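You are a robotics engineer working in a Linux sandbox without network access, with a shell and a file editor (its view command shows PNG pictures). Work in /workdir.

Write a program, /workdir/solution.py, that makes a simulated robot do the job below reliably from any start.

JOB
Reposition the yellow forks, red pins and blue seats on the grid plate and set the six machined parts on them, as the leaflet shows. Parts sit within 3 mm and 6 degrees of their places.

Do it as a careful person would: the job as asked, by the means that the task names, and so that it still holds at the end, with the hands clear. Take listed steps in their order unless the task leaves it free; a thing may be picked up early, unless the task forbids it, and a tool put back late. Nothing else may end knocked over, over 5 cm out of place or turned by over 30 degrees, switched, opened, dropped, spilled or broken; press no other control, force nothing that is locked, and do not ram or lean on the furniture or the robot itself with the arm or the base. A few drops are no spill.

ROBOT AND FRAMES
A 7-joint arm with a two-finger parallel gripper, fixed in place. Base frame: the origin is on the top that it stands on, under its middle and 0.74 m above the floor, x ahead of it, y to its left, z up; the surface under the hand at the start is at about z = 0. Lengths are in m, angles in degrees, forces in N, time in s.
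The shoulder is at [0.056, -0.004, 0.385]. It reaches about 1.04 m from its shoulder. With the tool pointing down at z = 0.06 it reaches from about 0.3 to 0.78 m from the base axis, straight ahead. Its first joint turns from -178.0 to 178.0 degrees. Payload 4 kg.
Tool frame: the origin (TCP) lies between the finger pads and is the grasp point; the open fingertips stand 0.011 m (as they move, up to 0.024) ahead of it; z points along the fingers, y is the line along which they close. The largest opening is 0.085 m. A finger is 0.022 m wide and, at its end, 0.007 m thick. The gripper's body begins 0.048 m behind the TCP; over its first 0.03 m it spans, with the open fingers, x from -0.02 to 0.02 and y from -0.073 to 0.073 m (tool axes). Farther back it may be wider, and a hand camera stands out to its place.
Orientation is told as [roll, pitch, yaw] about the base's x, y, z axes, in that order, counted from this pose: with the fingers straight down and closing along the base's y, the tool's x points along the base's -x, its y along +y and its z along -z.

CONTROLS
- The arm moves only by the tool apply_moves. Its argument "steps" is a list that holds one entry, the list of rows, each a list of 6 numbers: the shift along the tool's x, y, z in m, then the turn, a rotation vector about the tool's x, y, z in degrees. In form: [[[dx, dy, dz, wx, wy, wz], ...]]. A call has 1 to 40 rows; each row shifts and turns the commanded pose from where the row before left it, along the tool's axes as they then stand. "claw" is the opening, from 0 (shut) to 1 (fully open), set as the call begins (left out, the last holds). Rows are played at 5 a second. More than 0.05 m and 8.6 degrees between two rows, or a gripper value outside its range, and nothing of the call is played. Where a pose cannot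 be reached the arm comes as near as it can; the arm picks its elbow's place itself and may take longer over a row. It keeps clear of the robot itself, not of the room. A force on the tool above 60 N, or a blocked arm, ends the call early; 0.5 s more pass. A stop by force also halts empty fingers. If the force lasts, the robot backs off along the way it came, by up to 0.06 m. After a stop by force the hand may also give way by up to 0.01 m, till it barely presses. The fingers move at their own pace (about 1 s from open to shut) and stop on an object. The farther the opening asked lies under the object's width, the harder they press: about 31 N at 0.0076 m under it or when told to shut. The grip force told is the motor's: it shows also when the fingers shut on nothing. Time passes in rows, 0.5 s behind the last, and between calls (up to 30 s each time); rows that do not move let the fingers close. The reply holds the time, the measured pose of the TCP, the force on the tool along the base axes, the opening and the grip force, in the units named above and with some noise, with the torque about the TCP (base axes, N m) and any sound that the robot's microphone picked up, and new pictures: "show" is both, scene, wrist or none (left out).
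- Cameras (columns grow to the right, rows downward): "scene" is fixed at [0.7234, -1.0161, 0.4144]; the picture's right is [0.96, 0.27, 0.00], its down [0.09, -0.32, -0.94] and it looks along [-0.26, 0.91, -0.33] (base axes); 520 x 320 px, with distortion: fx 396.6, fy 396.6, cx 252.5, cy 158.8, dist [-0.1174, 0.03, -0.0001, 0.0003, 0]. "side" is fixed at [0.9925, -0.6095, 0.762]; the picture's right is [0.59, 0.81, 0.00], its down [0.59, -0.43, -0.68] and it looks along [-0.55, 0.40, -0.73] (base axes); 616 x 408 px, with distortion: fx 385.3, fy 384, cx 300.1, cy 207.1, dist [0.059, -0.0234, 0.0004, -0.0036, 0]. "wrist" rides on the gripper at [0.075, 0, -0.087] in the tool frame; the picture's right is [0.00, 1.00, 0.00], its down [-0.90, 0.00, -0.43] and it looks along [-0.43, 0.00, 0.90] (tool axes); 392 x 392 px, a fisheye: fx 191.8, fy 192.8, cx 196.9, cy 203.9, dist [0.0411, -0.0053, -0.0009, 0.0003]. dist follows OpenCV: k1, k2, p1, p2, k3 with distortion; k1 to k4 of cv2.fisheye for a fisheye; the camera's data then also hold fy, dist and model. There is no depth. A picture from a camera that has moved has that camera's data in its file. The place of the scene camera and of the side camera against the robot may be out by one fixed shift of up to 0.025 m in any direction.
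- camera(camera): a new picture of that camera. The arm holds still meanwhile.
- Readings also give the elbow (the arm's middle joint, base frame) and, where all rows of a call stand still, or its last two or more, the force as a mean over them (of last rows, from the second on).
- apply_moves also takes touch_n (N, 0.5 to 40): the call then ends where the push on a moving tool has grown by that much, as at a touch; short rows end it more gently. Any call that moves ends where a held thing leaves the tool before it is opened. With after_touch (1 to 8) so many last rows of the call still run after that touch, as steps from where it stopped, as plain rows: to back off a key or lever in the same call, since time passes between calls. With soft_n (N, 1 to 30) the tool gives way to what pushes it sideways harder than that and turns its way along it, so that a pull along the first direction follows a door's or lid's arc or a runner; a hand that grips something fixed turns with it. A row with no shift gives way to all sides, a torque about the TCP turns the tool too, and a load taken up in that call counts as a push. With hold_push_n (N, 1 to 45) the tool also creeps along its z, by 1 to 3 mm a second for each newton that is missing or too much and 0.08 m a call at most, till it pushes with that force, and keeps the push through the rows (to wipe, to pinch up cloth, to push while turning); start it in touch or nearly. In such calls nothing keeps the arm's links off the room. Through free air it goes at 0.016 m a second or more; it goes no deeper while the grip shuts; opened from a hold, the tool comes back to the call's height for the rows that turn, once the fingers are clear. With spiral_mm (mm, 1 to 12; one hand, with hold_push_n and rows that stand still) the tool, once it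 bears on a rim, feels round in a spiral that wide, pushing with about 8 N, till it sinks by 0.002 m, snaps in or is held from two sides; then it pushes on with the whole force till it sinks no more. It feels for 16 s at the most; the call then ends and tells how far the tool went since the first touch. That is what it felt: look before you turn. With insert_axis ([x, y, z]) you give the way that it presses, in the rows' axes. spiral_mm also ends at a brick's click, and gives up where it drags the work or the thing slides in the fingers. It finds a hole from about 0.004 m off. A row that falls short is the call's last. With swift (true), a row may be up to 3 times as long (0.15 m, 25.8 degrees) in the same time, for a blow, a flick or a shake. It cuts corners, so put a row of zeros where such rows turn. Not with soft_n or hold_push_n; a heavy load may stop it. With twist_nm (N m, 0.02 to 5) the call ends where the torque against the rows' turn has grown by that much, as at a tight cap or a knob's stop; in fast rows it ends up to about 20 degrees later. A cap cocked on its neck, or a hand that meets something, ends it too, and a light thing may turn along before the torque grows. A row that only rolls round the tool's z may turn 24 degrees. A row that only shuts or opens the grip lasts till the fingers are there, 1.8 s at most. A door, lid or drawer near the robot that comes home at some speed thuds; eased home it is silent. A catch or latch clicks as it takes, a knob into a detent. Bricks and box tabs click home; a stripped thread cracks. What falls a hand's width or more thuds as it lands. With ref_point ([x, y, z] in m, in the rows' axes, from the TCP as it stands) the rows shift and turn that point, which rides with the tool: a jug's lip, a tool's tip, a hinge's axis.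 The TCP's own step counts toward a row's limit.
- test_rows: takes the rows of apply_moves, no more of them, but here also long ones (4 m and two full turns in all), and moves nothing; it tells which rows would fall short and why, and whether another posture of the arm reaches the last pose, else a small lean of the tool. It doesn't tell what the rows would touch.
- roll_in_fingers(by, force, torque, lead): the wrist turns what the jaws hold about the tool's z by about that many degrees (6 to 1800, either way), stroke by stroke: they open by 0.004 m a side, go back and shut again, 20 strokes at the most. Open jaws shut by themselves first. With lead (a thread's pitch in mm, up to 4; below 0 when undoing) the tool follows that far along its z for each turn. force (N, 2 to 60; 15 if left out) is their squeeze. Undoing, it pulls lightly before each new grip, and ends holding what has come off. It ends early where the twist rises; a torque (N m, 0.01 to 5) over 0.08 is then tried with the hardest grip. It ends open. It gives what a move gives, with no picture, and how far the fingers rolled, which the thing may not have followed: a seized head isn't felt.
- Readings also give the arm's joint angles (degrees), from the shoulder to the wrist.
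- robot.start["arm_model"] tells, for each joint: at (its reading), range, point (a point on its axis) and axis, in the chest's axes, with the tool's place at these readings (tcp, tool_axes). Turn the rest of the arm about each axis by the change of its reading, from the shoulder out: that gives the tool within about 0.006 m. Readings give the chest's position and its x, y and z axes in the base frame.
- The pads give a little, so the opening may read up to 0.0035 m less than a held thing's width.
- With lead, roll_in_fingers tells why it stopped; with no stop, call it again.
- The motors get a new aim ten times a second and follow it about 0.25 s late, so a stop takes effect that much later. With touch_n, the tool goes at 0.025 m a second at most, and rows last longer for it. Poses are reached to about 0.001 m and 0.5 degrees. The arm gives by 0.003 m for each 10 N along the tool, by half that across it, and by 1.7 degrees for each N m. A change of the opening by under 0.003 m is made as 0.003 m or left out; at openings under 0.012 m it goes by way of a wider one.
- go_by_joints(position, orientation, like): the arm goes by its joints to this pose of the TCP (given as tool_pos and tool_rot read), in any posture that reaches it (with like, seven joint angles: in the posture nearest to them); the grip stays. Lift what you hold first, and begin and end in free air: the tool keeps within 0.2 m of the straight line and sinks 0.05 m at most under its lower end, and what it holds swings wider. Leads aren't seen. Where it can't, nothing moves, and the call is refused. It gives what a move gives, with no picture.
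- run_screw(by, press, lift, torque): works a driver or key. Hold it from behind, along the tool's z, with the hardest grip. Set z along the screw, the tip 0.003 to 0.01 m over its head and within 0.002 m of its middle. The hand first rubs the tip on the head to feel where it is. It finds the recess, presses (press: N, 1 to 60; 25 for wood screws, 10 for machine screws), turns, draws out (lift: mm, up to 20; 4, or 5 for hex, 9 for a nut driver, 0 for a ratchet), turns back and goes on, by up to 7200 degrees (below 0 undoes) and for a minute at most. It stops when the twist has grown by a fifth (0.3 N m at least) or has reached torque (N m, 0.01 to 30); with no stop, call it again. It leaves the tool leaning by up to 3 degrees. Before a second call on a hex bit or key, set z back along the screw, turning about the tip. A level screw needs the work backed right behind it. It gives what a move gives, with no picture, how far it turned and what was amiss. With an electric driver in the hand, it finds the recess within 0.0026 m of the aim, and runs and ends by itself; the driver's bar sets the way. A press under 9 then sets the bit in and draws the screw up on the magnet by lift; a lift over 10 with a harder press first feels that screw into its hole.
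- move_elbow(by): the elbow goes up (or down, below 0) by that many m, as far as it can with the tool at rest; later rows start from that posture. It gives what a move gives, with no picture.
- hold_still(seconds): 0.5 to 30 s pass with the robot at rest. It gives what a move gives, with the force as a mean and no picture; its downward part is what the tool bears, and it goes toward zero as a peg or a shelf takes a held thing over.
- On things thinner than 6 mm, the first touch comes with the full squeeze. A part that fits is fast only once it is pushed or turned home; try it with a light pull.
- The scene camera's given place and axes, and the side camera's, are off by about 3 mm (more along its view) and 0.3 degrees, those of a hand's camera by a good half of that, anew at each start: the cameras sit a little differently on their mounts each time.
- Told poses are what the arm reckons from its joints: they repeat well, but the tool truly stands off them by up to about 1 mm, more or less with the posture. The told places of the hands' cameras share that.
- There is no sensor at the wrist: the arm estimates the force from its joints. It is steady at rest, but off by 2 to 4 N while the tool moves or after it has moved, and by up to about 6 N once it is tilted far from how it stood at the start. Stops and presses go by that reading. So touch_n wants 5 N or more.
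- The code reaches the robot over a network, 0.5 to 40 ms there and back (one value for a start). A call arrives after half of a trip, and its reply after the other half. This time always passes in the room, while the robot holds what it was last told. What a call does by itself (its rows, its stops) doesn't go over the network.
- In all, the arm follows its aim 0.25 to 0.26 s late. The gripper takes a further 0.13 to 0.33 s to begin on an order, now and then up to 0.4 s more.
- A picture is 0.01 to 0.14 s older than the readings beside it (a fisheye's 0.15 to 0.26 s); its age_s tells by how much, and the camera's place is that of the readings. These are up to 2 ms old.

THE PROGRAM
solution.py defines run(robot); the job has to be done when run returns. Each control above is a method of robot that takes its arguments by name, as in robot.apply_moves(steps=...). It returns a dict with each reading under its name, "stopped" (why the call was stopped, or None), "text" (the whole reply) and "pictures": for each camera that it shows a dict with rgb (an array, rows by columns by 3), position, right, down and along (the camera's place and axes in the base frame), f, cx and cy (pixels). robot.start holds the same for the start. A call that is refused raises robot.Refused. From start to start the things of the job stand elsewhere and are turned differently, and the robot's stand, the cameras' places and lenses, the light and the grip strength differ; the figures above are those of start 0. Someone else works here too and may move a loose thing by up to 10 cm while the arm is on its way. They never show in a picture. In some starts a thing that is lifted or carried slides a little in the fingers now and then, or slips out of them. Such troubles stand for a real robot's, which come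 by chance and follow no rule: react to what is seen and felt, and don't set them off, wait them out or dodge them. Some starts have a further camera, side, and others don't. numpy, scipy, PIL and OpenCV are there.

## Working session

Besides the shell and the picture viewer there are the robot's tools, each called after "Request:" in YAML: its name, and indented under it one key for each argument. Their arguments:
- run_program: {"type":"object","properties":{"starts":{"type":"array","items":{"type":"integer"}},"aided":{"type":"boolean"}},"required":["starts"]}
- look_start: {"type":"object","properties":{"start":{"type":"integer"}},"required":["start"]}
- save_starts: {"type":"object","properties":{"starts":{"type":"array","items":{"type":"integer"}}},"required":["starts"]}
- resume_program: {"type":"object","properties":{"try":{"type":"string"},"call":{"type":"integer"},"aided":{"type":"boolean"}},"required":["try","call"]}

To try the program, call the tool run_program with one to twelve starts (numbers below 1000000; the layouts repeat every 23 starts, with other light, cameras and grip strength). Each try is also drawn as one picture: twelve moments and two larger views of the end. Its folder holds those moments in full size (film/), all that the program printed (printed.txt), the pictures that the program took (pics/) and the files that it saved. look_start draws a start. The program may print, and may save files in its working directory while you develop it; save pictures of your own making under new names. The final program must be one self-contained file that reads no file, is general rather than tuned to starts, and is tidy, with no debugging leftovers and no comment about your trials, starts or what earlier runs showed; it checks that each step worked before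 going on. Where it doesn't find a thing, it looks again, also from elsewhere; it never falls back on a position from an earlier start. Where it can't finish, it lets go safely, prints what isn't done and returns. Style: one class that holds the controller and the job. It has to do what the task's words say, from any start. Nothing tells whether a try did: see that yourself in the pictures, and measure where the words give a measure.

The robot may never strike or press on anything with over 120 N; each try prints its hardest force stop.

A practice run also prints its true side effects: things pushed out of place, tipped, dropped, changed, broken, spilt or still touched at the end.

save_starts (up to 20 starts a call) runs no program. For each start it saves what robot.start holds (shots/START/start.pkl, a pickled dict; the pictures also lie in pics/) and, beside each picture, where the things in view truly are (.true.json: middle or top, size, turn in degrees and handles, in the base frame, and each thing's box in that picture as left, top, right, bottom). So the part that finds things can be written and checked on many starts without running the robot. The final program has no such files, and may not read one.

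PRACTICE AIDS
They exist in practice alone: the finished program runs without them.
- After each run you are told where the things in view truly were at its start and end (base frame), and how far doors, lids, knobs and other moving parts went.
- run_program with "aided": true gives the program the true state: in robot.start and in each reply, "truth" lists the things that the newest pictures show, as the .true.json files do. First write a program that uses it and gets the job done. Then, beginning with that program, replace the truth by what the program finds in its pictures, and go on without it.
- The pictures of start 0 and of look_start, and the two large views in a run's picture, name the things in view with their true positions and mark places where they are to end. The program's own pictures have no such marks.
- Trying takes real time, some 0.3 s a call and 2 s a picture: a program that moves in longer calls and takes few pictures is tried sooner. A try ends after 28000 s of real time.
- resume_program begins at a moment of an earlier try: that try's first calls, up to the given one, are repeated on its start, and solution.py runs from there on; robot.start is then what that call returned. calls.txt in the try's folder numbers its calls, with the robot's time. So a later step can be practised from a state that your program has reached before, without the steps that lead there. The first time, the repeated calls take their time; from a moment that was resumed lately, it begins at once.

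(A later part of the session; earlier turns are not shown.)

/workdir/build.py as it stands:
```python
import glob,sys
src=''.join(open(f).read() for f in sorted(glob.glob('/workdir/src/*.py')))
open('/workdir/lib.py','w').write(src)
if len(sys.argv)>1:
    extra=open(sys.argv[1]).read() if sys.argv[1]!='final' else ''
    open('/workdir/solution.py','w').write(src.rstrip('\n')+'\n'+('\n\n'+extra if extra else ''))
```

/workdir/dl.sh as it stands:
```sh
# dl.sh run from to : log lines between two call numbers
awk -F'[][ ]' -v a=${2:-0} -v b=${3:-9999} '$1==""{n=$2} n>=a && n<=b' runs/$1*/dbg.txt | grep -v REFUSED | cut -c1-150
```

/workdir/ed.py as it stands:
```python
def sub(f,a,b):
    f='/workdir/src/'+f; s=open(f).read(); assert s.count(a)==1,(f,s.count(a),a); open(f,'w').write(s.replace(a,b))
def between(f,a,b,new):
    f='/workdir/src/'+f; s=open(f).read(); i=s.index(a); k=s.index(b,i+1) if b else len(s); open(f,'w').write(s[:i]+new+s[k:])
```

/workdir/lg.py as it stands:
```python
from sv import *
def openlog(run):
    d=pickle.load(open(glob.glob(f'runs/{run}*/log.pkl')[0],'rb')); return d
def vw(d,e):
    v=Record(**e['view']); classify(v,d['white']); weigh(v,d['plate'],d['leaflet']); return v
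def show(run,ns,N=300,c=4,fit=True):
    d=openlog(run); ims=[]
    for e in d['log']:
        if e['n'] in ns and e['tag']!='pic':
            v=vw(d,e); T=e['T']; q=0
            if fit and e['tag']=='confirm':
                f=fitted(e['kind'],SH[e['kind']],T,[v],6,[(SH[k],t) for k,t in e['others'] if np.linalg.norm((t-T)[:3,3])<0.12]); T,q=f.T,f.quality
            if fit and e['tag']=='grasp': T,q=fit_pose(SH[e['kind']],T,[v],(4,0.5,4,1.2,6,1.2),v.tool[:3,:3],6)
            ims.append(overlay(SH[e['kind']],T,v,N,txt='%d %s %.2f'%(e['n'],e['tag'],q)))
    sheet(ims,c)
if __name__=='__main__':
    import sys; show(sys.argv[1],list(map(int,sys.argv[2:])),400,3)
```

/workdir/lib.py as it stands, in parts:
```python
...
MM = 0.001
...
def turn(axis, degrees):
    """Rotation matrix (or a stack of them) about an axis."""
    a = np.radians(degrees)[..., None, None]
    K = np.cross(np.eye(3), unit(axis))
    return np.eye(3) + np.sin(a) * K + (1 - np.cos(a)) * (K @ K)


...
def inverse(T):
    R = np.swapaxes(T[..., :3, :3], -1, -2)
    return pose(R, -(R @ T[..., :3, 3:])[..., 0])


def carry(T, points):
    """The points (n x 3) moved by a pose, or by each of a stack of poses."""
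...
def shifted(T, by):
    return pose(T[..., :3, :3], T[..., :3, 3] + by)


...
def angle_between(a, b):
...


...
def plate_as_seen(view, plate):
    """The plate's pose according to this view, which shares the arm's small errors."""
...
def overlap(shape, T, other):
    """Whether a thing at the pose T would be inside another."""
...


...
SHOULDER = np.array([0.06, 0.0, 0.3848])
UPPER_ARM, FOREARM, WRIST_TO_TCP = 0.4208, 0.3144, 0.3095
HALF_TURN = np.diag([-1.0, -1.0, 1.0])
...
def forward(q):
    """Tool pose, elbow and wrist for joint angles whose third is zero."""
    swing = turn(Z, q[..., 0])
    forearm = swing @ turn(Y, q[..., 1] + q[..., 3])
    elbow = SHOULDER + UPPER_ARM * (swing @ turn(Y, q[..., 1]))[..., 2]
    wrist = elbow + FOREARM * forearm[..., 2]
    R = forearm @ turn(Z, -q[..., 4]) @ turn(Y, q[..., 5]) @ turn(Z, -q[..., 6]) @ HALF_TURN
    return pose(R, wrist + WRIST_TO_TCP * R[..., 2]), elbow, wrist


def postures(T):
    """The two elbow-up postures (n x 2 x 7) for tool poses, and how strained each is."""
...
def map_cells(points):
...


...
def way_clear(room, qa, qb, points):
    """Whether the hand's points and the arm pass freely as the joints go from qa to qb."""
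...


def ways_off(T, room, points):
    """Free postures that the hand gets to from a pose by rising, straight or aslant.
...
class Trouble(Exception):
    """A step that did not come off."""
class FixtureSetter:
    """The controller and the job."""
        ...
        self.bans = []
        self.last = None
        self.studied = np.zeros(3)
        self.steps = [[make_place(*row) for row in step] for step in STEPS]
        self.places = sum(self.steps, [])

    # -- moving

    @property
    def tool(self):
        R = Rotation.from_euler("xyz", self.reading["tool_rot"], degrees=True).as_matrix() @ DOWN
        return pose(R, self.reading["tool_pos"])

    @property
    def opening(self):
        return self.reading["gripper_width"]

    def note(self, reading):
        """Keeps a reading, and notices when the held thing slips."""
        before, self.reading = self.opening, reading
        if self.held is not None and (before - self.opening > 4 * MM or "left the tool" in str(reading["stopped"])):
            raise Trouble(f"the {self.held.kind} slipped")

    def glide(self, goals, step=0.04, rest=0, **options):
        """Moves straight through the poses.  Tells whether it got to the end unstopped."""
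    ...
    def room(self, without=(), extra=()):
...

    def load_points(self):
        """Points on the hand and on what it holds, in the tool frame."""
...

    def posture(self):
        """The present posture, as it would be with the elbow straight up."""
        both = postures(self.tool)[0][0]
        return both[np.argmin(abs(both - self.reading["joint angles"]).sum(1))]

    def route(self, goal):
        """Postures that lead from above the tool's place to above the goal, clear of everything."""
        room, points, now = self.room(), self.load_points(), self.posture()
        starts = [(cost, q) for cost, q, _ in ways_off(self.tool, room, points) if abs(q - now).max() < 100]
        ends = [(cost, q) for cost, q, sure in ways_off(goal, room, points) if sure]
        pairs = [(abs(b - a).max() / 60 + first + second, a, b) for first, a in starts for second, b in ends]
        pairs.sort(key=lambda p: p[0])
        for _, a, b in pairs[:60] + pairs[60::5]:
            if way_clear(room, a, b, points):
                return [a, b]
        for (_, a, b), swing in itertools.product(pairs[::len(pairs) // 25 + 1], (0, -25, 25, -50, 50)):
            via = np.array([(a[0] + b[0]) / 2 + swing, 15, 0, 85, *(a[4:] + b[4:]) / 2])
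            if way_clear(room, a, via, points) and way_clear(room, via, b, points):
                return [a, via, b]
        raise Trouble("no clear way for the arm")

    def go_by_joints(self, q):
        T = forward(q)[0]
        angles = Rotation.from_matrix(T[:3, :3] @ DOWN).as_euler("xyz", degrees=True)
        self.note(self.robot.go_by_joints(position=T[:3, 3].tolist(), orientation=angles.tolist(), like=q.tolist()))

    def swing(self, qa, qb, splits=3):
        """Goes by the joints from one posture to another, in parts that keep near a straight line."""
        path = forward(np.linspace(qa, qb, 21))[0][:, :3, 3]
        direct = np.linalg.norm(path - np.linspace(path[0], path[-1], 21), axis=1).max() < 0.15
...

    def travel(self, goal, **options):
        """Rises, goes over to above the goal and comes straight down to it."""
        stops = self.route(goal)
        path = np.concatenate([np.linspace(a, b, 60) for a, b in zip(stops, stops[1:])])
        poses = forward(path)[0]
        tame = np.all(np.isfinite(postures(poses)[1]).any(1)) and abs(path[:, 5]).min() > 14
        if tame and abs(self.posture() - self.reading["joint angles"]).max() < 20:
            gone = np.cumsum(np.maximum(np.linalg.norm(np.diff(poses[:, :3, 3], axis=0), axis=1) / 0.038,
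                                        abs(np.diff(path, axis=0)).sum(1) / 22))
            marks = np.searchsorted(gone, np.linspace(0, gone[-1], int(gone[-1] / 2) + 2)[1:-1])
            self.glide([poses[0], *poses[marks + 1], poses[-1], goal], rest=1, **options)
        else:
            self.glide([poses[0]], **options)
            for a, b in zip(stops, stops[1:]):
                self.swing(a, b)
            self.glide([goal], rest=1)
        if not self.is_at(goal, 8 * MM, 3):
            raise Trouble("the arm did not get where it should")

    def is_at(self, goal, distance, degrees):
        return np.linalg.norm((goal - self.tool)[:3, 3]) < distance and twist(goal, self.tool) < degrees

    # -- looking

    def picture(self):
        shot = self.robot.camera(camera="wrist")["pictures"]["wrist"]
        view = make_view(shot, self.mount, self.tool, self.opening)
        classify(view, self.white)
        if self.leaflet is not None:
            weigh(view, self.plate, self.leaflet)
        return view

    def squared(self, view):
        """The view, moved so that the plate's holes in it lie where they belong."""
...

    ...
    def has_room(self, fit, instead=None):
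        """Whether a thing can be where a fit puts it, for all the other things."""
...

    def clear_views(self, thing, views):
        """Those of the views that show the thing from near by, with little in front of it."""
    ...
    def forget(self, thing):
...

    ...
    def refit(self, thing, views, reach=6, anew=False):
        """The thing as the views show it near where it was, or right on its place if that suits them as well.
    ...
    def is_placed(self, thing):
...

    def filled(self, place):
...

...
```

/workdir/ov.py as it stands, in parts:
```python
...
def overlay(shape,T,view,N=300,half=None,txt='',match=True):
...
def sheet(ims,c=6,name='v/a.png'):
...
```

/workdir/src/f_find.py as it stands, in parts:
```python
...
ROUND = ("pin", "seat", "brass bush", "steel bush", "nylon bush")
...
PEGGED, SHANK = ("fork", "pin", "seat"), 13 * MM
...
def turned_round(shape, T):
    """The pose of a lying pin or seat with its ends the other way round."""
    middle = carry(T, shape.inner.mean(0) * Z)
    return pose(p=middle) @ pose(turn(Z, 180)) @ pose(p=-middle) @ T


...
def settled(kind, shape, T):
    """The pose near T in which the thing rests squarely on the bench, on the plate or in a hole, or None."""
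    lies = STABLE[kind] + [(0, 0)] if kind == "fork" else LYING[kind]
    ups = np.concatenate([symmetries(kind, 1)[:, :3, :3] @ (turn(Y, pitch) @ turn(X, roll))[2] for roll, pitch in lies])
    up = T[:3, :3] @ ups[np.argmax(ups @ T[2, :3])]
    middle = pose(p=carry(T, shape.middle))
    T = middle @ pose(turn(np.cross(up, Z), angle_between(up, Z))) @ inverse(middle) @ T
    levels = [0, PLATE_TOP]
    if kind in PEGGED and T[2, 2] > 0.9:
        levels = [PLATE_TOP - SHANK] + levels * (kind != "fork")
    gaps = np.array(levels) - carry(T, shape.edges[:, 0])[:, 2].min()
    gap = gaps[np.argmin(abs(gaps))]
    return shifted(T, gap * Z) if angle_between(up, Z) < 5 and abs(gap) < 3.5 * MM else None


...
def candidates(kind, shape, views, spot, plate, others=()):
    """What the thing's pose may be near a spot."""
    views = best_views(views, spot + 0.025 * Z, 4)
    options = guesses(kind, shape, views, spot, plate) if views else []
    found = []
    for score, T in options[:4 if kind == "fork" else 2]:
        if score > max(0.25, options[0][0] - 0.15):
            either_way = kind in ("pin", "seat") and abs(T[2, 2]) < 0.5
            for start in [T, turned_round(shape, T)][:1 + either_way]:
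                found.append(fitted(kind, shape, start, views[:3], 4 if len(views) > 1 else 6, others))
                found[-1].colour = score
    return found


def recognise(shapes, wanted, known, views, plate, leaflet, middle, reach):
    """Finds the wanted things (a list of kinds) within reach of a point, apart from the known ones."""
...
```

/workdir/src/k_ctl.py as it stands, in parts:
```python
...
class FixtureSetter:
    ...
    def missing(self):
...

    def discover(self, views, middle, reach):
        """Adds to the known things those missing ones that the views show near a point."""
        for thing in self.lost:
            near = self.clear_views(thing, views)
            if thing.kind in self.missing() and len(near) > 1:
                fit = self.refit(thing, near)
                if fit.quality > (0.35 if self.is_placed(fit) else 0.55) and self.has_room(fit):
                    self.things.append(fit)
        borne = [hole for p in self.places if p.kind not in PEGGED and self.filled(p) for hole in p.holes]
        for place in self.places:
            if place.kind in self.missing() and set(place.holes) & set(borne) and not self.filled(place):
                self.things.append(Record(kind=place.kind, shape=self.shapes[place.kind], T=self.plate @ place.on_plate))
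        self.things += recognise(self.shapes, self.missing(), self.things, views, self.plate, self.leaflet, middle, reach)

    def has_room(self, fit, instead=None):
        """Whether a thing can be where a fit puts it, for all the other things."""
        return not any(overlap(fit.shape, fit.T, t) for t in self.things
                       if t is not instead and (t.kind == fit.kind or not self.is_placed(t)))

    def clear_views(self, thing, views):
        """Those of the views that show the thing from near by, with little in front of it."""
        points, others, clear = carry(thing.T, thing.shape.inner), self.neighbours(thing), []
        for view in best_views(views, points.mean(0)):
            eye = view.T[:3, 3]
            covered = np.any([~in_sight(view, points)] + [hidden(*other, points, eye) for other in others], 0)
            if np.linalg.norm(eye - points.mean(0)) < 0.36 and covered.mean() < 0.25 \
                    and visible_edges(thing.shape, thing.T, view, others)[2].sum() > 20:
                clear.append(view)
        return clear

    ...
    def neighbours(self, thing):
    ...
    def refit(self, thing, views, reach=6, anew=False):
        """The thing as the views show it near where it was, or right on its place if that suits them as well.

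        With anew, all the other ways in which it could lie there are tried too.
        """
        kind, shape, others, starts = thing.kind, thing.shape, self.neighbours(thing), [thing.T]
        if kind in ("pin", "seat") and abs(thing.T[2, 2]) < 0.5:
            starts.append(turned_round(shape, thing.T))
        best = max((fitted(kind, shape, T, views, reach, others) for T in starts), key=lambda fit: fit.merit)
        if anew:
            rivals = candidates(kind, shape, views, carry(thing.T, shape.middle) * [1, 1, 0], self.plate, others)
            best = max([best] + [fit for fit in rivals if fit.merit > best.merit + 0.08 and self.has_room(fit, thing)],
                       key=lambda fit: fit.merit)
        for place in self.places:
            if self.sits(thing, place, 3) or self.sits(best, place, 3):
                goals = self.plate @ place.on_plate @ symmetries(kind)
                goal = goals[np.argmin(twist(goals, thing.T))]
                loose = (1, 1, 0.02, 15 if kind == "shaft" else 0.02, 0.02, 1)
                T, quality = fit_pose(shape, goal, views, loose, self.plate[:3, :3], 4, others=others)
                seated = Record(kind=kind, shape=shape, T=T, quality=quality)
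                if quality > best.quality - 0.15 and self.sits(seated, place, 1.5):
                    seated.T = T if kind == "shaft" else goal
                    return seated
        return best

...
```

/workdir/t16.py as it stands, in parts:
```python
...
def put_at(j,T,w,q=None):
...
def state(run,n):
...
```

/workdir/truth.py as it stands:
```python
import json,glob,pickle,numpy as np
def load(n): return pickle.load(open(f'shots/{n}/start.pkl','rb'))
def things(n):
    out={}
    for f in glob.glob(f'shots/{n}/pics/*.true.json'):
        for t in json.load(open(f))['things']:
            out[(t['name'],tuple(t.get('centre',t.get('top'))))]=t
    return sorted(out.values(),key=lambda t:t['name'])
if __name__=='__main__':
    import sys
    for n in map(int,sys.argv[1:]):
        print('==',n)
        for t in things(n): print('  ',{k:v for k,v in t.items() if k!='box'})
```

```bash
cd /workdir && export OMP_NUM_THREADS=1 OPENBLAS_NUM_THREADS=1 && grep -n STOP runs/016_start9/dbg.txt | cut -c1-140; sh dl.sh 016_start9 44 190 | grep -v 'SEARCH\|searched' | head -70; rm -f v/a.png; python3 lg.py 016_start9 258 274 288 295 333 339
```

```text
31:[109 t547] STOP go_by_joints the force on the tool passed its limit at 66 N (the readings are from after the stop); the
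49:[153 t614] STOP apply_moves stopped in row 2: the held thing left the tool; the commanded pose is now the measured one
87:[263 t786] STOP apply_moves stopped in row 6: the held thing left the tool; the commanded pose is now the measured one
95:[279 t811] STOP apply_moves stopped in row 2: the held thing left the tool; the commanded pose is now the measured one
[46 t448] confirm pin q 0.70 moved 0.8 1.2 err [ 0.1  0.  -0.2] tilt 90/90 
[46 t448] PICK pin [457.1 121.1  11.8] tilt 15 w 24 open 33 legs 2 -> bench tilt 0
[54 t464] grasp q 0.66/0.66 w 23.6 [-1.3  0.9 -0.2] [ 0.  -0.  -0.6] err [ 0.6 -0.7 -0.5] tilt 90/90
[56 t466] push True 2.3s [-0.2 -0.4 -0.7] F [ 0.7 -2.2  6.9]
[60 t469] confirm pin q 0.68 moved 1.5 0.2 err [ 0.6  0.  -0.2] tilt 90/90 
[62 t472] confirm pin q 0.74 moved 0.1 1.7 err [ 0.6  0.1 -0.2] tilt 90/90 
[62 t472] PICK pin [ 67.6 480.   11.8] tilt 23 w 24 open 33 legs 1 -> ['D2'] tilt 68
[68 t484] grasp q 0.49/0.50 w 23.6 [-1.3  0.4  0.1] [0.2 0.  0.4] err [ 0.2 -0.5 -0.6] tilt 1/2
[70 t487] push True 3.1s [0.1 0.3 0.2] F [ 0.  -0.2  7.3]
[74 t491] confirm pin q 0.71 moved 0.6 0.4 err [-0.2 -0.  -0.6] tilt 0/0 PLACED
[79 t500] confirm seat q 0.74 moved 0.8 0.2 err [ 0.5 -0.8 -0.1] tilt 90/88 
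[79 t500] PICK seat [740.4 427.5  18.9] tilt 21 w 38 open 47 legs 2 -> bench tilt 15
[85 t513] grasp q 0.70/0.77 w 37.5 [0.6 0.8 0.8] [-0.1  0.2  0.3] err [ 0.4 -0.9 -0.1] tilt 90/89
[87 t516] push True 2.4s [-0.6  0.9 -0.2] F [ 0.6 -3.1  7.6]
[91 t519] confirm seat q 0.76 moved 2.6 0.7 err [ 0.3 -0.7 -0.1] tilt 90/90 
[95 t525] confirm seat q 0.69 moved 0.8 1.1 err [ 1.1 -0.8 -0.1] tilt 90/90 
[95 t525] PICK seat [ 66.2 494.4  18.9] tilt 45 w 38 open 47 legs 1 -> ['F3'] tilt 45
[101 t538] grasp q 0.71/0.79 w 37.5 [-0.6  0.3  0.2] [0.  0.1 0. ] err [-1.2 -0.4  1.2] tilt 0/1
[103 t541] push True 3.0s [0.5 1.1 2.7] F [-3.8 -1.1  8. ]
[107 t545] confirm seat q 0.74 moved 1.6 0.1 err [-0.2 -0.   0.1] tilt 0/0 PLACED
[109 t547] STOP go_by_joints the force on the tool passed its limit at 66 N (the readings are from after the stop); the
[111 t550] confirm seat q 0.88 moved 0.5 0.0 err [ 0.3 -0.2 -0.4] tilt 0/0 
[111 t550] PICK seat [196.3 390.8  -0.3] tilt 0 w 38 open 47 legs 1 -> ['E4'] tilt 0
[117 t561] grasp q 0.62/0.68 w 37.5 [-0.7  0.8 -0.1] [0.1 0.  0. ] err [ 0.3  0.6 -0.5] tilt 0/0
[119 t564] push True 3.0s [ 0.3  0.2 -0.5] F [-1.6 -0.7  6. ]
[123 t568] confirm seat q 0.82 moved 1.0 0.6 err [-0.2 -0.   0.1] tilt 0/0 PLACED
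[127 t574] confirm seat q 0.78 moved 1.4 0.0 err [-0.1 -1.5 -0.5] tilt 0/0 
[127 t574] PICK seat [577.9 427.5  -0.3] tilt 23 w 38 open 47 legs 1 -> ['G4'] tilt 23
[133 t584] grasp q 0.65/0.69 w 37.5 [1.3 0.5 0.5] [ 0.2 -0.2  0.1] err [ 0.2 -1.2  0.2] tilt 0/0
[135 t587] push True 3.3s [ 0.4  0.4 -0.5] F [-2.5 -2.4  2.9]
[139 t591] confirm seat q 0.80 moved 0.4 0.2 err [-0.2 -1.   0.1] tilt 0/0 PLACED
[143 t597] confirm pillow block q 0.78 moved 0.7 0.0 err [-0.6 -0.8 -0.2] tilt 0/0 
[143 t597] forget fork [419.8 345.3   6.5]
[145 t600] forget fork [539.7 344.6   6.5]
[149 t608] confirm fork q 0.72 moved 0.5 0.5 err [-0.5 -0.2 -0.2] tilt 90/90 
[149 t608] PICK fork [516.3 348.8  42. ] tilt 53 w 68 open 78 legs 1 -> ['A3', 'A4'] tilt 38
[153 t614] STOP apply_moves stopped in row 2: the held thing left the tool; the commanded pose is now the measured one
*** Trying again: the fork slipped.
[153 t615] RECOVER fork 0.0577
[154 t617] forget fork [516.3 348.8  42. ]
[167 t640] confirm fork q 0.76 moved 0.9 0.2 err [-0.6 -1.3 -0.2] tilt 90/90 
[167 t640] PICK fork [516.1 347.5  42. ] tilt 53 w 68 open 78 legs 1 -> ['A3', 'A4'] tilt 38
[176 t657] grasp q 0.60/0.59 w 67.9 [-0.3  0.6  1.6] [ 0.1  0.8 -0.5] err [0.9 0.6 0.1] tilt 1/1
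[178 t660] push True 3.4s [0.5 1.1 0. ] F [-1.9 -0.1  6.4]
[182 t664] confirm fork q 0.80 moved 0.9 0.2 err [-0.   0.  -0.3] tilt 0/0 PLACED
[184 t667] confirm fork q 0.72 moved 0.7 0.7 err [-0.7  0.1  0.5] tilt 62/63 
[184 t667] PICK fork [368.6 339.1   6.3] tilt 32 w 68 open 78 legs 1 -> ['C3', 'C4'] tilt 30
[190 t681] grasp q 0.81/0.81 w 67.9 [-0.4  0.5  0.9] [0.2 0.8 0.4] err [-0.6 -0.3  0.3] tilt 1/1
```

View /workdir/v/a.png

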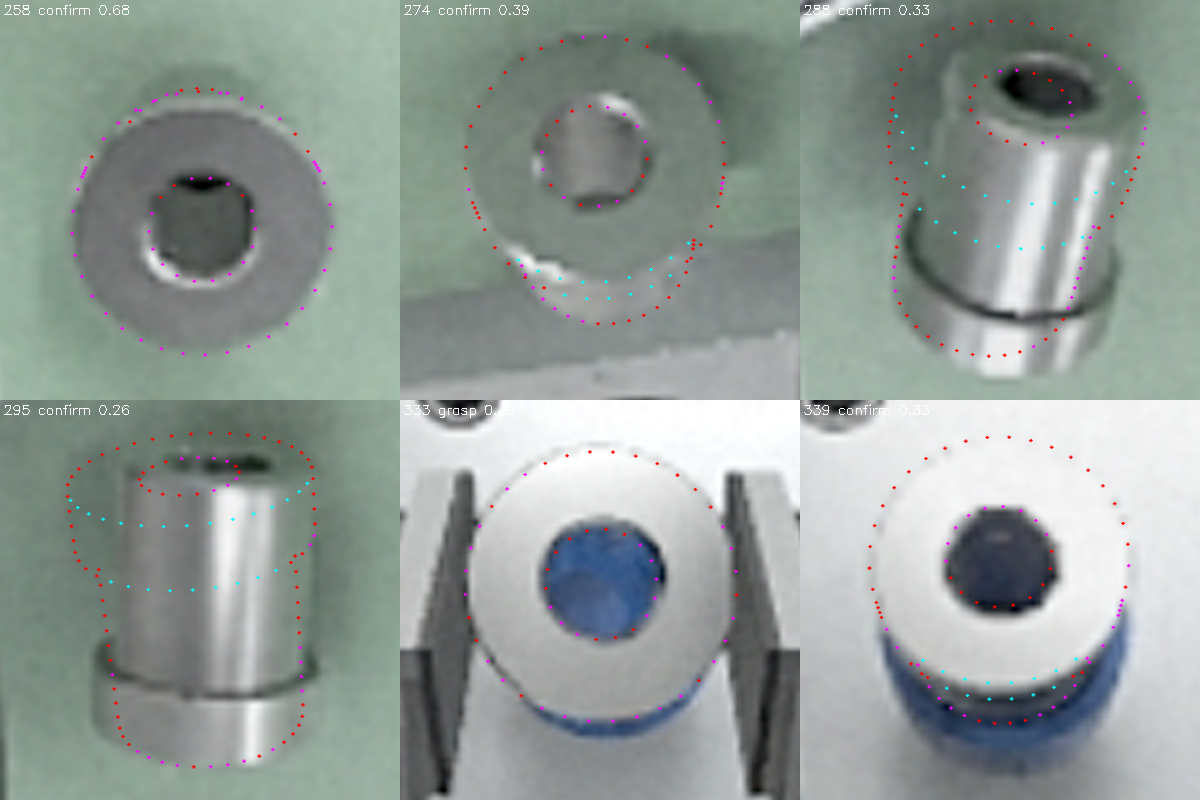

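```bash
cd /workdir && export OMP_NUM_THREADS=1 OPENBLAS_NUM_THREADS=1 && ls runs/016_start9 runs/016_start9/film | head -30; sed -n 275,283p runs/016_start9/calls.txt; cat > t20.py <<'E'
from t16 import *
np.set_printoptions(precision=3,suppress=True,linewidth=180)
j,t=state('016_start9',107); d=openlog('016_start9'); goal=[e for e in d['log'] if e['n']==111][0]['view']['tool']
print(j.tool,postures(j.tool)); both=postures(j.tool)[0][0]
for w in (0,1):
    put_at(j,j.tool,j.opening,both[w]); r=j.route(goal); print(w,[x.round() for x in r])
    q=np.concatenate([np.linspace(a,b,12) for a,b in zip(r,r[1:])]); T=forward(q)[0]; at=carry(T,j.load_points()); room=j.room()
    print(np.c_[T[:,:3,3],at[...,2].min(1),(at[...,2]-room.tops[map_cells(at)]).min(1),angle_between(T[:,:3,2],-Z)])
print([(x.kind,x.T[:3,3]) for x in j.things if x.kind=='fork'])
E
python3 t20.py
```

```text
runs/016_start9:
calls.txt
dbg.txt
film
film.png
log.pkl
pics
printed.txt
solution.py

runs/016_start9/film:
00_0s.png
01_50s.png
02_82s.png
03_136s.png
04_209s.png
05_298s.png
06_387s.png
07_541s.png
08_748s.png
09_984s.png
10_1093s.png
11_1271s.png
275 543.6 s apply_moves
276 544.9 s apply_moves
277 545.0 s camera
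278 546.6 s apply_moves
279 548.5 s go_by_joints
280 550.4 s apply_moves
281 550.4 s camera
282 552.5 s apply_moves
283 553.6 s apply_moves
[[ 0.71  -0.002  0.705  0.675]
 [-0.001 -1.    -0.001  0.314]
 [ 0.705  0.    -0.71   0.081]
 [ 0.     0.     0.     1.   ]] (array([[[  38.376,   61.693,    0.   ,   92.661,  113.451,   28.548, -145.702],
        [  38.376,   61.693,    0.   ,   92.661,  -66.549,  -28.548,   34.298]]]), array([[0., 0.]]))
0 [array([  38.,   44.,    0.,   93.,   79.,   27., -107.]), array([ 72.,  44.,   0., 112.,  -0.,  24.,  -8.])]
[[ 0.675  0.314  0.241  0.223  0.203 44.8  ]
 [ 0.635  0.333  0.218  0.197  0.176 40.297]
 [ 0.593  0.35   0.197  0.175  0.155 35.824]
 [ 0.549  0.364  0.178  0.154  0.111 31.399]
 [ 0.504  0.376  0.16   0.136  0.071 27.039]
 [ 0.459  0.386  0.145  0.121  0.102 22.762]
 [ 0.413  0.393  0.132  0.108  0.039 18.586]
 [ 0.367  0.398  0.12   0.098  0.087 14.528]
 [ 0.322  0.401  0.111  0.09   0.09  10.603]
 [ 0.278  0.402  0.103  0.084  0.045  6.83 ]
 [ 0.234  0.4    0.097  0.08   0.045  3.225]
 [ 0.192  0.397  0.092  0.077  0.042  0.224]]
1 [array([ 38.,  59.,   0.,  93., -71., -28.,  39.]), array([ 72.,  40.,   0., 112.,  -0.,  28.,  -8.])]
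[[ 0.675  0.314  0.106  0.088  0.068 44.8  ]
 [ 0.641  0.369  0.108  0.088  0.068 42.534]
 [ 0.598  0.416  0.109  0.087  0.057 39.912]
 [ 0.548  0.454  0.109  0.085  0.051 36.914]
 [ 0.494  0.481  0.108  0.084  0.084 33.532]
 [ 0.438  0.497  0.107  0.082  0.082 29.767]
 [ 0.383  0.501  0.105  0.081  0.081 25.627]
 [ 0.331  0.496  0.105  0.081  0.081 21.126]
 [ 0.285  0.48   0.105  0.083  0.083 16.282]
 [ 0.245  0.458  0.107  0.086  0.086 11.116]
 [ 0.214  0.429  0.111  0.093  0.093  5.652]
 [ 0.192  0.397  0.117  0.102  0.067  0.224]]
[('fork', array([0.54 , 0.345, 0.006])), ('fork', array([0.42 , 0.345, 0.006]))]
```

```bash
cd /workdir && export OMP_NUM_THREADS=1 OPENBLAS_NUM_THREADS=1 && cat > x_exp.py <<'E'
def run(robot):
    np.set_printoptions(precision=3,suppress=True,linewidth=200)
    j=FixtureSetter(robot)
    def show(tag): print(tag,j.reading['time_s'],j.tool[:3,3],np.array(j.reading['joint angles']),j.posture().round(),str(j.reading.get('stopped'))[:30])
    show('start'); j.glide([shifted(j.tool,0.025*Z)],claw=0.55); show('lifted')
    j.go_by_joints(np.array([72.,40,0,112,0,28,-8])); show('after'); print(j.reading['text'][:600])
E
python3 build.py x_exp.py
```

```text
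(no output)
```

Request:
resume_program:
  try: "016_start9"
  call: 277
  aided: false

```text
start 9: the program ran to its end; ended at 548 s after 2 calls; force stops 1, the hardest at 63 N; side effects: fx fork1 is still touched; picture: runs/017_start9/film.png
truly, at the start (base frame, m): yellow fork middle [0.75, 0.199, 0.045], turned 0.0 degrees; yellow fork middle [0.98, 0.1, 0.018], turned -56.0 degrees; red locating pin middle [0.311, 0.239, 0.024], turned -14.0 degrees; red locating pin middle [0.316, 0.158, 0.024], turned 7.0 degrees; red locating pin middle [0.532, 0.114, 0.012], turned 175.0 degrees; red locating pin middle [0.643, 0.124, 0.024], turned 92.0 degrees; blue seat middle [0.578, 0.429, 0.018], turned 40.0 degrees; blue seat middle [0.196, 0.391, 0.018], turned -12.0 degrees; blue seat middle [0.738, 0.446, 0.019], turned 6.0 degrees; brass shaft middle [0.218, 0.256, 0.012], turned -168.0 degrees; pillow block middle [0.299, 0.384, 0.022], turned -145.0 degrees; black tie bar middle [0.577, 0.049, 0.008], turned -61.0 degrees; brass bush middle [0.785, 0.046, 0.02], turned 150.0 degrees; steel bush middle [0.671, 0.075, 0.02], turned 81.0 degrees; nylon bush middle [0.855, 0.204, 0.02], turned 170.0 degrees
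truly, at the end (base frame, m): yellow fork middle [0.481, 0.383, 0.038], turned 95.0 degrees; yellow fork middle [0.415, 0.346, 0.05], turned -90.0 degrees; red locating pin middle [0.539, 0.195, 0.031], turned -12.0 degrees; red locating pin middle [0.42, 0.195, 0.031], turned -26.0 degrees; red locating pin middle [0.6, 0.255, 0.031], turned 162.0 degrees; red locating pin middle [0.48, 0.195, 0.031], turned 41.0 degrees; blue seat middle [0.578, 0.429, 0.018], turned 40.0 degrees; blue seat middle [0.196, 0.391, 0.018], turned -12.0 degrees; blue seat middle [0.671, 0.43, 0.018], turned -72.0 degrees; brass shaft middle [0.218, 0.256, 0.012], turned -168.0 degrees; pillow block middle [0.299, 0.384, 0.022], turned -145.0 degrees; black tie bar middle [0.577, 0.049, 0.008], turned -61.0 degrees; brass bush middle [0.785, 0.046, 0.02], turned 150.0 degrees; steel bush middle [0.671, 0.075, 0.02], turned 81.0 degrees; nylon bush middle [0.855, 0.204, 0.02], turned 170.0 degrees; leaflet middle [0.726, 0.591, 0.133], turned -3.0 degrees
start 541.5 [0.675 0.314 0.081] [ 60.4  67.3  36.7  93.6 -12.9  -6.4 -40.9] [ 39.  62.   0.  93. -67. -29.  34.] None
lifted 546.6 [0.675 0.314 0.106] [ 60.6  64.3  37.2  94.3 -12.1  -4.4 -40. ] [ 38.  59.   0.  93. -71. -28.  39.] None
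after 548.5 [0.419 0.403 0.087] [ 65.7  49.7  16.2 104.7  -0.7  12.4 -21.2] [ 55.  49.   0. 104.  45.  17. -63.] the force on the tool passed i
time_s: 548.5
tool_pos: [0.4188, 0.4034, 0.0869]
tool_rot: [6.3, 17.7, -144.3]
force: [9.4, -1.9, -0.1]
moment: [0.14, -0.02, 0.13]
gripper_width: 0.048
grasp_force: 2.7
joint angles: [65.7, 49.7, 16.2, 104.7, -0.7, 12.4, -21.2]
elbow: [0.198, 0.291, 0.656]
chest position: [-0.0, -0.0001, 0.3849]
chest axes: [[1.0, 0.0001, 0.0], [-0.0001, 1.0, 0.0], [0.0, 0.0, 1.0]]
stops so far: 1, the hardest at 63 N
stopped: the force on the tool passed its limit at 63 N (the readings are from after the stop); the commanded pose is now the measured one
```

```bash
cd /workdir && export OMP_NUM_THREADS=1 OPENBLAS_NUM_THREADS=1 && cat > t21.py <<'E'
from t16 import *
np.set_printoptions(precision=3,suppress=True,linewidth=180)
for s in (1,-1):
    q=[60.4,67.3,36.7,93.6,-12.9,-6.4,-40.9]; A=turn(Z,q[0])@turn(Y,q[1]); B=A@turn(Z,s*q[2])@turn(Y,q[3]); R=B@turn(Z,-q[4])@turn(Y,q[5])@turn(Z,-q[6])
    print(s,SHOULDER+UPPER_ARM*A[:,2]+FOREARM*B[:,2]+WRIST_TO_TCP*R[:,2])
j,t=state('016_start9',339); d=openlog('016_start9'); ims=[]; t.T=j.plate@j.places[-2].on_plate
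j.things.remove(t) if False else None
for e in d['log']:
    if e['tag']=='pic' and 339<=e['n']<=371:
        v=vw(d,e)
        if j.clear_views(t,[v]):
            f=j.refit(t,[v]); print(e['n'],'%.2f'%f.quality,j.is_placed(f),'%.2f'%np.linalg.norm(v.T[:3,3]-t.T[:3,3])); ims.append(overlay(t.shape,f.T,v,240,txt='%d %.2f'%(e['n'],f.quality)))
sheet(ims[:5],5)
E
rm -f v/a.png; python3 t21.py; cat t10.py
```

```text
1 [0.027 0.683 0.08 ]
-1 [0.673 0.312 0.089]
339 0.35 True 0.20
344 0.46 True 0.23
346 0.70 True 0.23
350 0.66 True 0.31
352 0.51 True 0.31
356 0.51 True 0.34
358 0.66 True 0.25
# seated-hypothesis quality when the thing is there / is not there
from t9 import *
def seated(j,p,v,others):
    loose=(1,1,.02,15 if p.kind=='shaft' else .02,.02,1)
    return fit_pose(SH[p.kind],j.plate@p.on_plate,[v],loose,j.plate[:3,:3],4,others=others)[1]
for run in sys.argv[1:]:
    d=openlog(run); j=job(d); Q={}
    held={e['n'] for e in d['log'] if e['tag']=='grasp'}
    pics=[e for e in d['log'] if e['tag']=='pic' and e['things'] and e['n'] not in held and e['n']<300]
    for e in pics:
        v=j.squared(vw(d,e)); j.things=[Record(kind=k,shape=SH[k],T=T) for k,T in e['things']]
        tt=[t for t in e['truth'] or [] if 'centre' in t]
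        for p in j.places:
            g=Record(kind=p.kind,shape=SH[p.kind],T=j.plate@p.on_plate); c=carry(g.T,g.shape.middle)
            there=any(np.linalg.norm(c-t['centre'])<0.005 and p.kind.split()[-1] in t['name'] for t in tt)
            keep=j.things; j.things=[t for t in keep if not j.sits(t,p,2)]
            if j.clear_views(g,[v]): Q.setdefault(p.kind,[[],[]])[there].append(round(seated(j,p,v,j.neighbours(g)),2))
            j.things=keep
    print(run)
    for k in Q: print('  ',k,'absent',sorted(Q[k][0])[-3:],'there',sorted(Q[k][1])[:3],np.median(Q[k][1] or [0]))
```

View /workdir/v/a.png

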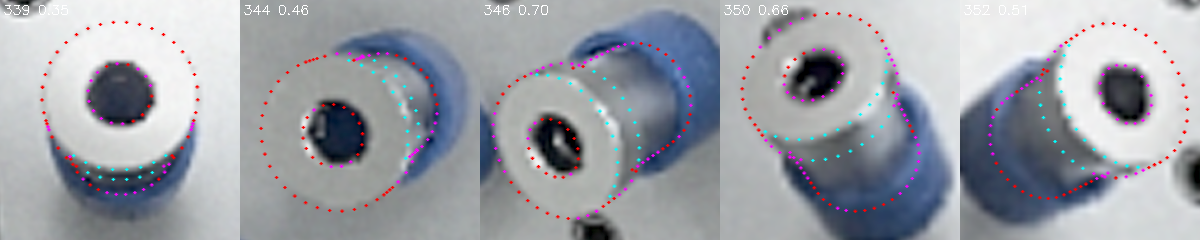

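```bash
cd /workdir && export OMP_NUM_THREADS=1 OPENBLAS_NUM_THREADS=1 && cat > t21.py <<'E'
from t16 import *
np.set_printoptions(precision=3,suppress=True,linewidth=180)
j,t=state('016_start9',339); d=openlog('016_start9'); j.forget(t)
V=[vw(d,e) for e in d['log'] if e['tag']=='pic' and 339<=e['n']<=352]; V[0]=j.squared(V[0])
for k in range(2,len(V)+1):
    near=j.clear_views(t,V[:k]); f=j.refit(t,near); print(k,len(near),'%.2f'%f.quality,j.is_placed(f),j.has_room(f))
print([(x.kind,j.is_placed(x)) for x in j.things if overlap(f.shape,f.T,x)])
for v in V: print((inverse(j.plate)@plate_as_seen(v,j.plate))[:3,3]*1e3)
E
python3 t21.py
```

```text
Traceback (most recent call last):
  File "/workdir/t21.py", line 6, in <module>
    near=j.clear_views(t,V[:k]); f=j.refit(t,near); print(k,len(near),'%.2f'%f.quality,j.is_placed(f),j.has_room(f))
                                   ~~~~~~~^^^^^^^^
  File "/workdir/lib.py", line 1544, in refit
    best = max((fitted(kind, shape, T, views, reach, others) for T in starts), key=lambda fit: fit.merit)
  File "/workdir/lib.py", line 1544, in <genexpr>
    best = max((fitted(kind, shape, T, views, reach, others) for T in starts), key=lambda fit: fit.merit)
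                ~~~~~~^^^^^^^^^^^^^^^^^^^^^^^^^^^^^^^^^^^^^^
  File "/workdir/lib.py", line 755, in fitted
    T, quality = fit_pose(shape, T, views, (5, 5, 1, tilt, tilt, 10), reach=reach, others=others)
                 ~~~~~~~~^^^^^^^^^^^^^^^^^^^^^^^^^^^^^^^^^^^^^^^^^^^^^^^^^^^^^^^^^^^^^^^^^^^^^^^^
  File "/workdir/lib.py", line 533, in fit_pose
    A, off, weight, main = (np.concatenate(v) for v in (rows, offs, weights, mains))
    ^^^^^^^^^^^^^^^^^^^^
  File "/workdir/lib.py", line 533, in <genexpr>
    A, off, weight, main = (np.concatenate(v) for v in (rows, offs, weights, mains))
                            ~~~~~~~~~~~~~~^^^
ValueError: need at least one array to concatenate
```

```bash
cd /workdir && export OMP_NUM_THREADS=1 OPENBLAS_NUM_THREADS=1 && python3 - <<'E'
from ed import *
between('g_arm.py','def forward(q):','    wrist = elbow','''def forward(q):
    """Tool pose, elbow and wrist for joint angles."""
    upper_arm = turn(Z, q[..., 0]) @ turn(Y, q[..., 1])
    forearm = upper_arm @ turn(Z, -q[..., 2]) @ turn(Y, q[..., 3])
    elbow = SHOULDER + UPPER_ARM * upper_arm[..., 2]
''')
E
python3 build.py; python3 - <<'E'
from lib import *
from truth import load
np.set_printoptions(precision=1,suppress=True,linewidth=180)
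D=[(load(n)['joint angles'],load(n)['tool_pos']) for n in (0,1,2,3,5,9)]+[([60.4,67.3,36.7,93.6,-12.9,-6.4,-40.9],[0.675,0.314,0.081]),([60.6,64.3,37.2,94.3,-12.1,-4.4,-40.],[0.675,0.314,0.106]),([65.7,49.7,16.2,104.7,-0.7,12.4,-21.2],[0.4188,0.4034,0.0869])]
for q,p in D: print(np.array(q),(forward(np.array(q))[0][:3,3]-p)*1e3)
np.set_printoptions(precision=4)
m=load(0)['arm_model']; print(m.keys() if isinstance(m,dict) else type(m))
for jn in m['joints']: print(jn)
E
```

```text
[ -44.3   34.3    4.4   83.4   -2.8   62.5 -130.7] [-1.4  0.4 -0. ]
[ -36.2   30.4    8.1   85.4   -4.5   64.6 -134.9] [-1.9  0.4  0.8]
[  24.8   38.5   47.6   93.6  -31.4   62.1 -148.3] [-8.  -0.1  6. ]
[ -5.1  28.8 -42.7  90.5  20.6  68.7 138.3] [ 8.3  1.4 -3.8]
[ 65.4  30.4  -5.6  96.4   3.5  53.3 107.6] [ 2.3  0.7 -0.2]
[   9.1   34.6   42.7   90.4  -25.2   64.9 -140.6] [-7.5  0.8  5.1]
[ 60.4  67.3  36.7  93.6 -12.9  -6.4 -40.9] [-2.4 -1.8  7.6]
[ 60.6  64.3  37.2  94.3 -12.1  -4.4 -40. ] [-2.7 -2.7  6.6]
[ 65.7  49.7  16.2 104.7  -0.7  12.4 -21.2] [-1.1 -2.3  2.6]
dict_keys(['at', 'range', 'point', 'axis', 'slides', 'tcp', 'tool_axes'])Traceback (most recent call last):
  File "<stdin>", line 8, in <module>
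KeyError: 'joints'
```

```bash
cd /workdir && export OMP_NUM_THREADS=1 OPENBLAS_NUM_THREADS=1 && python3 - <<'E'
from lib import *
from truth import load
np.set_printoptions(precision=4,suppress=True,linewidth=180)
m=load(0)['arm_model']
for k in m: print(k,np.array(m[k]).round(4).tolist())
# zero-configuration points
q=np.array(m['at']); P=np.array(m['point']); A=np.array(m['axis']); tcp=np.array(m['tcp'])
for i in range(7):
    R=turn(A[i],-q[i]); P[i+1:]=(P[i+1:]-P[i])@R.T+P[i]; A[i+1:]=A[i+1:]@R.T; tcp=R@(tcp-P[i])+P[i]
print(P,A,tcp)
E
```

```text
at [-44.3, 34.26, 4.43, 83.36, -2.8, 62.47, -130.66]
range [[-175.0, 175.0], [-126.0, 126.0], [-175.0, 175.0], [2.0, 145.0], [-175.0, 175.0], [-117.0, 117.0], [-175.0, 175.0]]
point [[0.06, 0.0, -0.1283], [0.0562, -0.0038, 0.0], [0.1365, -0.0911, 0.1739], [0.226, -0.1696, 0.3475], [0.3514, -0.3054, 0.251], [0.4128, -0.3765, 0.202], [0.413, -0.3764, 0.0346]]
axis [[0.0, 0.0, 1.0], [0.6985, 0.7156, 0.0], [-0.4029, 0.3932, -0.8265], [0.7421, 0.6689, -0.0435], [-0.5788, 0.6721, 0.4619], [0.7577, 0.6526, -0.0002], [-0.0001, 0.0004, 1.0]]Traceback (most recent call last):
  File "<stdin>", line 5, in <module>
numpy._core._exceptions._UFuncOutputCastingError: Cannot cast ufunc 'multiply' output from dtype('float64') to dtype('bool') with casting rule 'same_kind'
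```

```bash
cd /workdir && export OMP_NUM_THREADS=1 OPENBLAS_NUM_THREADS=1 && python3 - <<'E'
from ed import *
between('g_arm.py','    elbow = SHOULDER + UPPER_ARM','    R = forearm','''    elbow = SHOULDER + upper_arm @ [0, -ELBOW_OFFSET, UPPER_ARM]
    wrist = elbow + forearm @ [0, ELBOW_OFFSET, FOREARM]
''')
sub('g_arm.py','UPPER_ARM, FOREARM, WRIST_TO_TCP = 0.4208, 0.3144, 0.3095','UPPER_ARM, ELBOW_OFFSET, FOREARM, WRIST_TO_TCP = 0.4208, 0.0118, 0.3144, 0.3095')
s=open('src/g_arm.py').read().rstrip('\n')+'''


def find_route(room, points, starts, ends):
    """Postures that lead from one of the starts to one of the ends (each with a cost), clear of everything."""
    pairs = sorted(((abs(b - a).max() / 60 + first + second, a, b) for first, a in starts for second, b in ends),
                   key=lambda pair: pair[0])
    for _, a, b in pairs[:60] + pairs[60::5]:
        if way_clear(room, a, b, points):
            return [a, b]
    for (_, a, b), swing in itertools.product(pairs[::len(pairs) // 25 + 1], (0, -25, 25, -50, 50)):
        via = np.array([(a[0] + b[0]) / 2 + swing, 15, 0, 85, *(a[4:] + b[4:]) / 2])
        if way_clear(room, a, via, points) and way_clear(room, via, b, points):
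            return [a, via, b]
    return None


'''
open('src/g_arm.py','w').write(s)
between('k_ctl.py','    def route(self','    def go_by_joints','')
between('k_ctl.py','    def travel(self','    def is_at(','''    def travel(self, goal, **options):
        """Rises, goes over to above the goal and comes down to it."""
        room, points, now = self.room(), self.load_points(), self.posture()
        starts = [(cost, q) for cost, q, _ in ways_off(self.tool, room, points) if abs(q - now).max() < 100]
        ends = [(cost, q) for cost, q, sure in ways_off(goal, room, points) if sure]
        stops = find_route(room, points, starts, ends)
        if stops is None:
            raise Trouble("no clear way for the arm")
        path = np.concatenate([np.linspace(a, b, 60) for a, b in zip(stops, stops[1:])])
        poses = forward(path)[0]
        tame = np.all(np.isfinite(postures(poses)[1]).any(1)) and abs(path[:, 5]).min() > 14
        if tame and abs(now - self.joints).max() < 20:
            gone = np.cumsum(np.maximum(np.linalg.norm(np.diff(poses[:, :3, 3], axis=0), axis=1) / 0.038,
                                        abs(np.diff(path, axis=0)).sum(1) / 22))
            marks = np.searchsorted(gone, np.linspace(0, gone[-1], int(gone[-1] / 2) + 2)[1:-1])
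            self.glide([poses[0], *poses[marks + 1], poses[-1], goal], rest=1, **options)
        else:
            # A move by the joints starts from wherever the arm has put its elbow, so it is planned after rising.
            for rise in (0.004, 0.04, 0.09, 0.15):
                self.glide([shifted(poses[0], rise * Z)], **options)
                stops = find_route(room, points, [(0, self.joints)], ends)
                if stops is not None:
                    break
            else:
                raise Trouble("no clear way for the arm")
            for a, b in zip(stops, stops[1:]):
                self.swing(a, b)
            self.glide([goal], rest=1)
        if not self.is_at(goal, 8 * MM, 3):
            raise Trouble("the arm did not get where it should")

''')
sub('k_ctl.py','''    def note(self''','''    @property
    def joints(self):
        return np.array(self.reading["joint angles"], float)

    def note(self''')
sub('k_ctl.py','abs(both - self.reading["joint angles"])','abs(both - self.joints)')
sub('k_ctl.py','''like=q.tolist()))
''','''like=q.tolist()))
        if self.reading["stopped"]:
            self.glide([shifted(self.tool, 0.05 * Z)], step=0.02)
            raise Trouble("the arm was stopped on its way")
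''')
E
python3 build.py; python3 - <<'E'
from lib import *
from truth import load
np.set_printoptions(precision=1,suppress=True,linewidth=180)
D=[(load(n)['joint angles'],load(n)['tool_pos']) for n in (0,1,2,3,5,9)]+[([60.4,67.3,36.7,93.6,-12.9,-6.4,-40.9],[0.675,0.314,0.081]),([60.6,64.3,37.2,94.3,-12.1,-4.4,-40.],[0.675,0.314,0.106]),([65.7,49.7,16.2,104.7,-0.7,12.4,-21.2],[0.4188,0.4034,0.0869])]
for q,p in D: print(np.array(q),(forward(np.array(q))[0][:3,3]-p)*1e3)
E
grep -h "go_by_joints" runs/01[3-6]*/dbg.txt | cut -c1-220 | sed 's/^\[[0-9 t]*\]//' | sort | uniq -c | sort -rn | head -5
```

```text
[ -44.3   34.3    4.4   83.4   -2.8   62.5 -130.7] [-0.8 -0.1 -0.5]
[ -36.2   30.4    8.1   85.4   -4.5   64.6 -134.9] [-0.8 -0.5 -0. ]
[  24.8   38.5   47.6   93.6  -31.4   62.1 -148.3] [-0.2 -0.7  0.5]
[ -5.1  28.8 -42.7  90.5  20.6  68.7 138.3] [ 1.  -1.1  0.1]
[ 65.4  30.4  -5.6  96.4   3.5  53.3 107.6] [ 1.9 -0.2  0.4]
[   9.1   34.6   42.7   90.4  -25.2   64.9 -140.6] [-0.5 -1.3  0.5]
[ 60.4  67.3  36.7  93.6 -12.9  -6.4 -40.9] [ 1.  -0.5  1.1]
[ 60.6  64.3  37.2  94.3 -12.1  -4.4 -40. ] [ 0.9 -1.1  0.2]
[ 65.7  49.7  16.2 104.7  -0.7  12.4 -21.2] [ 0.2 -0.6  0.1]
     43  REFUSED go_by_joints it found no way there; nothing moved
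      1  STOP go_by_joints the force on the tool passed its limit at 66 N (the readings are from after the stop); the
```

```bash
cd /workdir && export OMP_NUM_THREADS=1 OPENBLAS_NUM_THREADS=1 && python3 - <<'E'
from ed import *
sub('f_find.py','angle_between(up, Z) < 5 and abs(gap) < 3.5 * MM','angle_between(up, Z) < (5 if kind == "fork" else 12) and abs(gap) < 3.5 * MM')
sub('f_find.py','"""The pose of a lying pin or seat with its ends the other way round."""','"""The pose of a lying round thing with its ends the other way round."""')
sub('f_find.py','either_way = kind in ("pin", "seat") and','either_way = kind in ROUND and')
sub('k_ctl.py','if kind in ("pin", "seat") and abs','if kind in ROUND and abs')
between('k_ctl.py','    def discover(self','    def has_room(','''    def recall(self, views, least=0.35):
        """Adds to the known things those missing ones that the views show on a place, or where they last were."""
        hopes = [Record(kind=p.kind, shape=self.shapes[p.kind], T=self.plate @ p.on_plate) for p in self.places]
        for thing in hopes + self.lost:
            near = self.clear_views(thing, views) if thing.kind in self.missing() else []
            if len(near) > 1:
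                fit = self.refit(thing, near)
                if fit.quality > least + 0.2 * (not self.is_placed(fit)) and self.has_room(fit):
                    self.things.append(fit)

    def discover(self, views, middle, reach):
        """Adds to the known things those missing ones that the views show near a point."""
        self.recall(views)
        borne = [hole for p in self.places if p.kind not in PEGGED and self.filled(p) for hole in p.holes]
        for place in self.places:
            if place.kind in self.missing() and set(place.holes) & set(borne) and not self.filled(place):
                self.things.append(Record(kind=place.kind, shape=self.shapes[place.kind], T=self.plate @ place.on_plate))
        self.things += recognise(self.shapes, self.missing(), self.things, views, self.plate, self.leaflet, middle, reach)

''')
sub('k_ctl.py','''        points, others, clear = carry(thing.T, thing.shape.inner), self.neighbours(thing), []
''','''        points, others, clear = carry(thing.T, thing.shape.inner), self.neighbours(thing), []
        points = points[points[:, 2] >= np.percentile(points[:, 2], 35)]
''')
E
python3 build.py; python3 t21.py; python3 t10.py 015_start3 015_start17 016_start9 2>&1 | cut -c1-110; cat t11.py
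```

```text
2 2 0.35 True True
3 3 0.43 True True
4 3 0.43 True True
5 3 0.43 True True
[('seat', True)]
[-0.014 -0.027 -0.025]
[ 0.203 -0.384 -0.531]
[-0.222 -0.321 -0.461]
[-0.045 -0.217  0.405]
[0.457 0.087 0.108]
015_start3
   fork absent [0.0] there [0.61, 0.62, 0.72] 0.775
   pin absent [0.0, 0.04, 0.1] there [0.5, 0.51, 0.55] 0.61
   pillow block absent [0.11, 0.11, 0.13] there [0.34, 0.51, 0.56] 0.51
   shaft absent [0.15, 0.17, 0.22] there [0.49] 0.49
   seat absent [0.04, 0.04, 0.06] there [0.39, 0.51, 0.64] 0.69
   brass bush absent [0.12, 0.16, 0.21] there [] 0.0
   steel bush absent [0.17, 0.17, 0.19] there [] 0.0
   nylon bush absent [0.09, 0.09, 0.09] there [] 0.0
   tie bar absent [0.08, 0.12, 0.15] there [0.75] 0.75
015_start17
   pin absent [0.03, 0.04, 0.04] there [0.69, 0.7, 0.74] 0.805
   fork absent [0.0] there [0.62, 0.68, 0.69] 0.72
   pillow block absent [0.06, 0.14, 0.23] there [0.67, 0.74, 0.81] 0.74
   shaft absent [0.12, 0.12, 0.15] there [0.36] 0.36
   tie bar absent [0.17, 0.19, 0.22] there [0.79, 0.84] 0.815
   seat absent [0.03, 0.04, 0.05] there [0.69, 0.7, 0.76] 0.775
   brass bush absent [0.07, 0.17, 0.19] there [] 0.0
   steel bush absent [0.0, 0.05, 0.25] there [] 0.0
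   nylon bush absent [0.11, 0.18, 0.23] there [] 0.0
016_start9
   pin absent [0.0, 0.0, 0.0] there [0.68, 0.69, 0.71] 0.83
   seat absent [0.02, 0.02, 0.05] there [0.74, 0.74, 0.75] 0.81
   fork absent [0.1, 0.12, 0.14] there [0.66, 0.66, 0.79] 0.83
   pillow block absent [0.21, 0.22, 0.24] there [0.51, 0.59, 0.68] 0.68
   tie bar absent [0.26, 0.26, 0.26] there [0.69, 0.71, 0.72] 0.77
   brass bush absent [0.24, 0.25, 0.26] there [0.77, 0.87] 0.8200000000000001
   shaft absent [0.16, 0.31, 0.41] there [0.45] 0.45
   steel bush absent [0.24, 0.26, 0.27] there [] 0.0
   nylon bush absent [0.2, 0.25, 0.27] there [] 0.0
# replay confirm / grasp measurements of logged runs
from t9 import *
def terr(e,T):
    c=carry(T,SH[e['kind']].middle); tt=[t for t in e['truth'] or [] if 'centre' in t and e['kind'].split()[-1] in t['name']]
    if not tt: return np.zeros(3),0
    t=min(tt,key=lambda t:np.linalg.norm(c-t['centre'])); return (c-t['centre'])*1e3,t['tilt']
if __name__=='__main__':
  np.set_printoptions(precision=1)
  for run in sys.argv[2:]:
    d=openlog(run); j=job(d); out=[]
    for e in d['log']:
        if e['tag']==sys.argv[1]=='confirm':
            v=vw(d,e); t=Record(kind=e['kind'],shape=SH[e['kind']],T=e['T']); j.things=[Record(kind=k,shape=SH[k],T=T) for k,T in e['others']]+[t]
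            f=j.refit(t,[v],anew=not j.is_placed(t)); er,tl=terr(e,f.T); a=angle_between(f.T[:3,2],Z)
            out.append('%.2f'%f.quality+('' if np.linalg.norm(er)<3 and min(abs(a-tl),abs(180-a-tl))<4 else '(%d %s %s %d/%d)'%(e['n'],e['kind'],er,a,tl)))
    print(run,' '.join(out))
```

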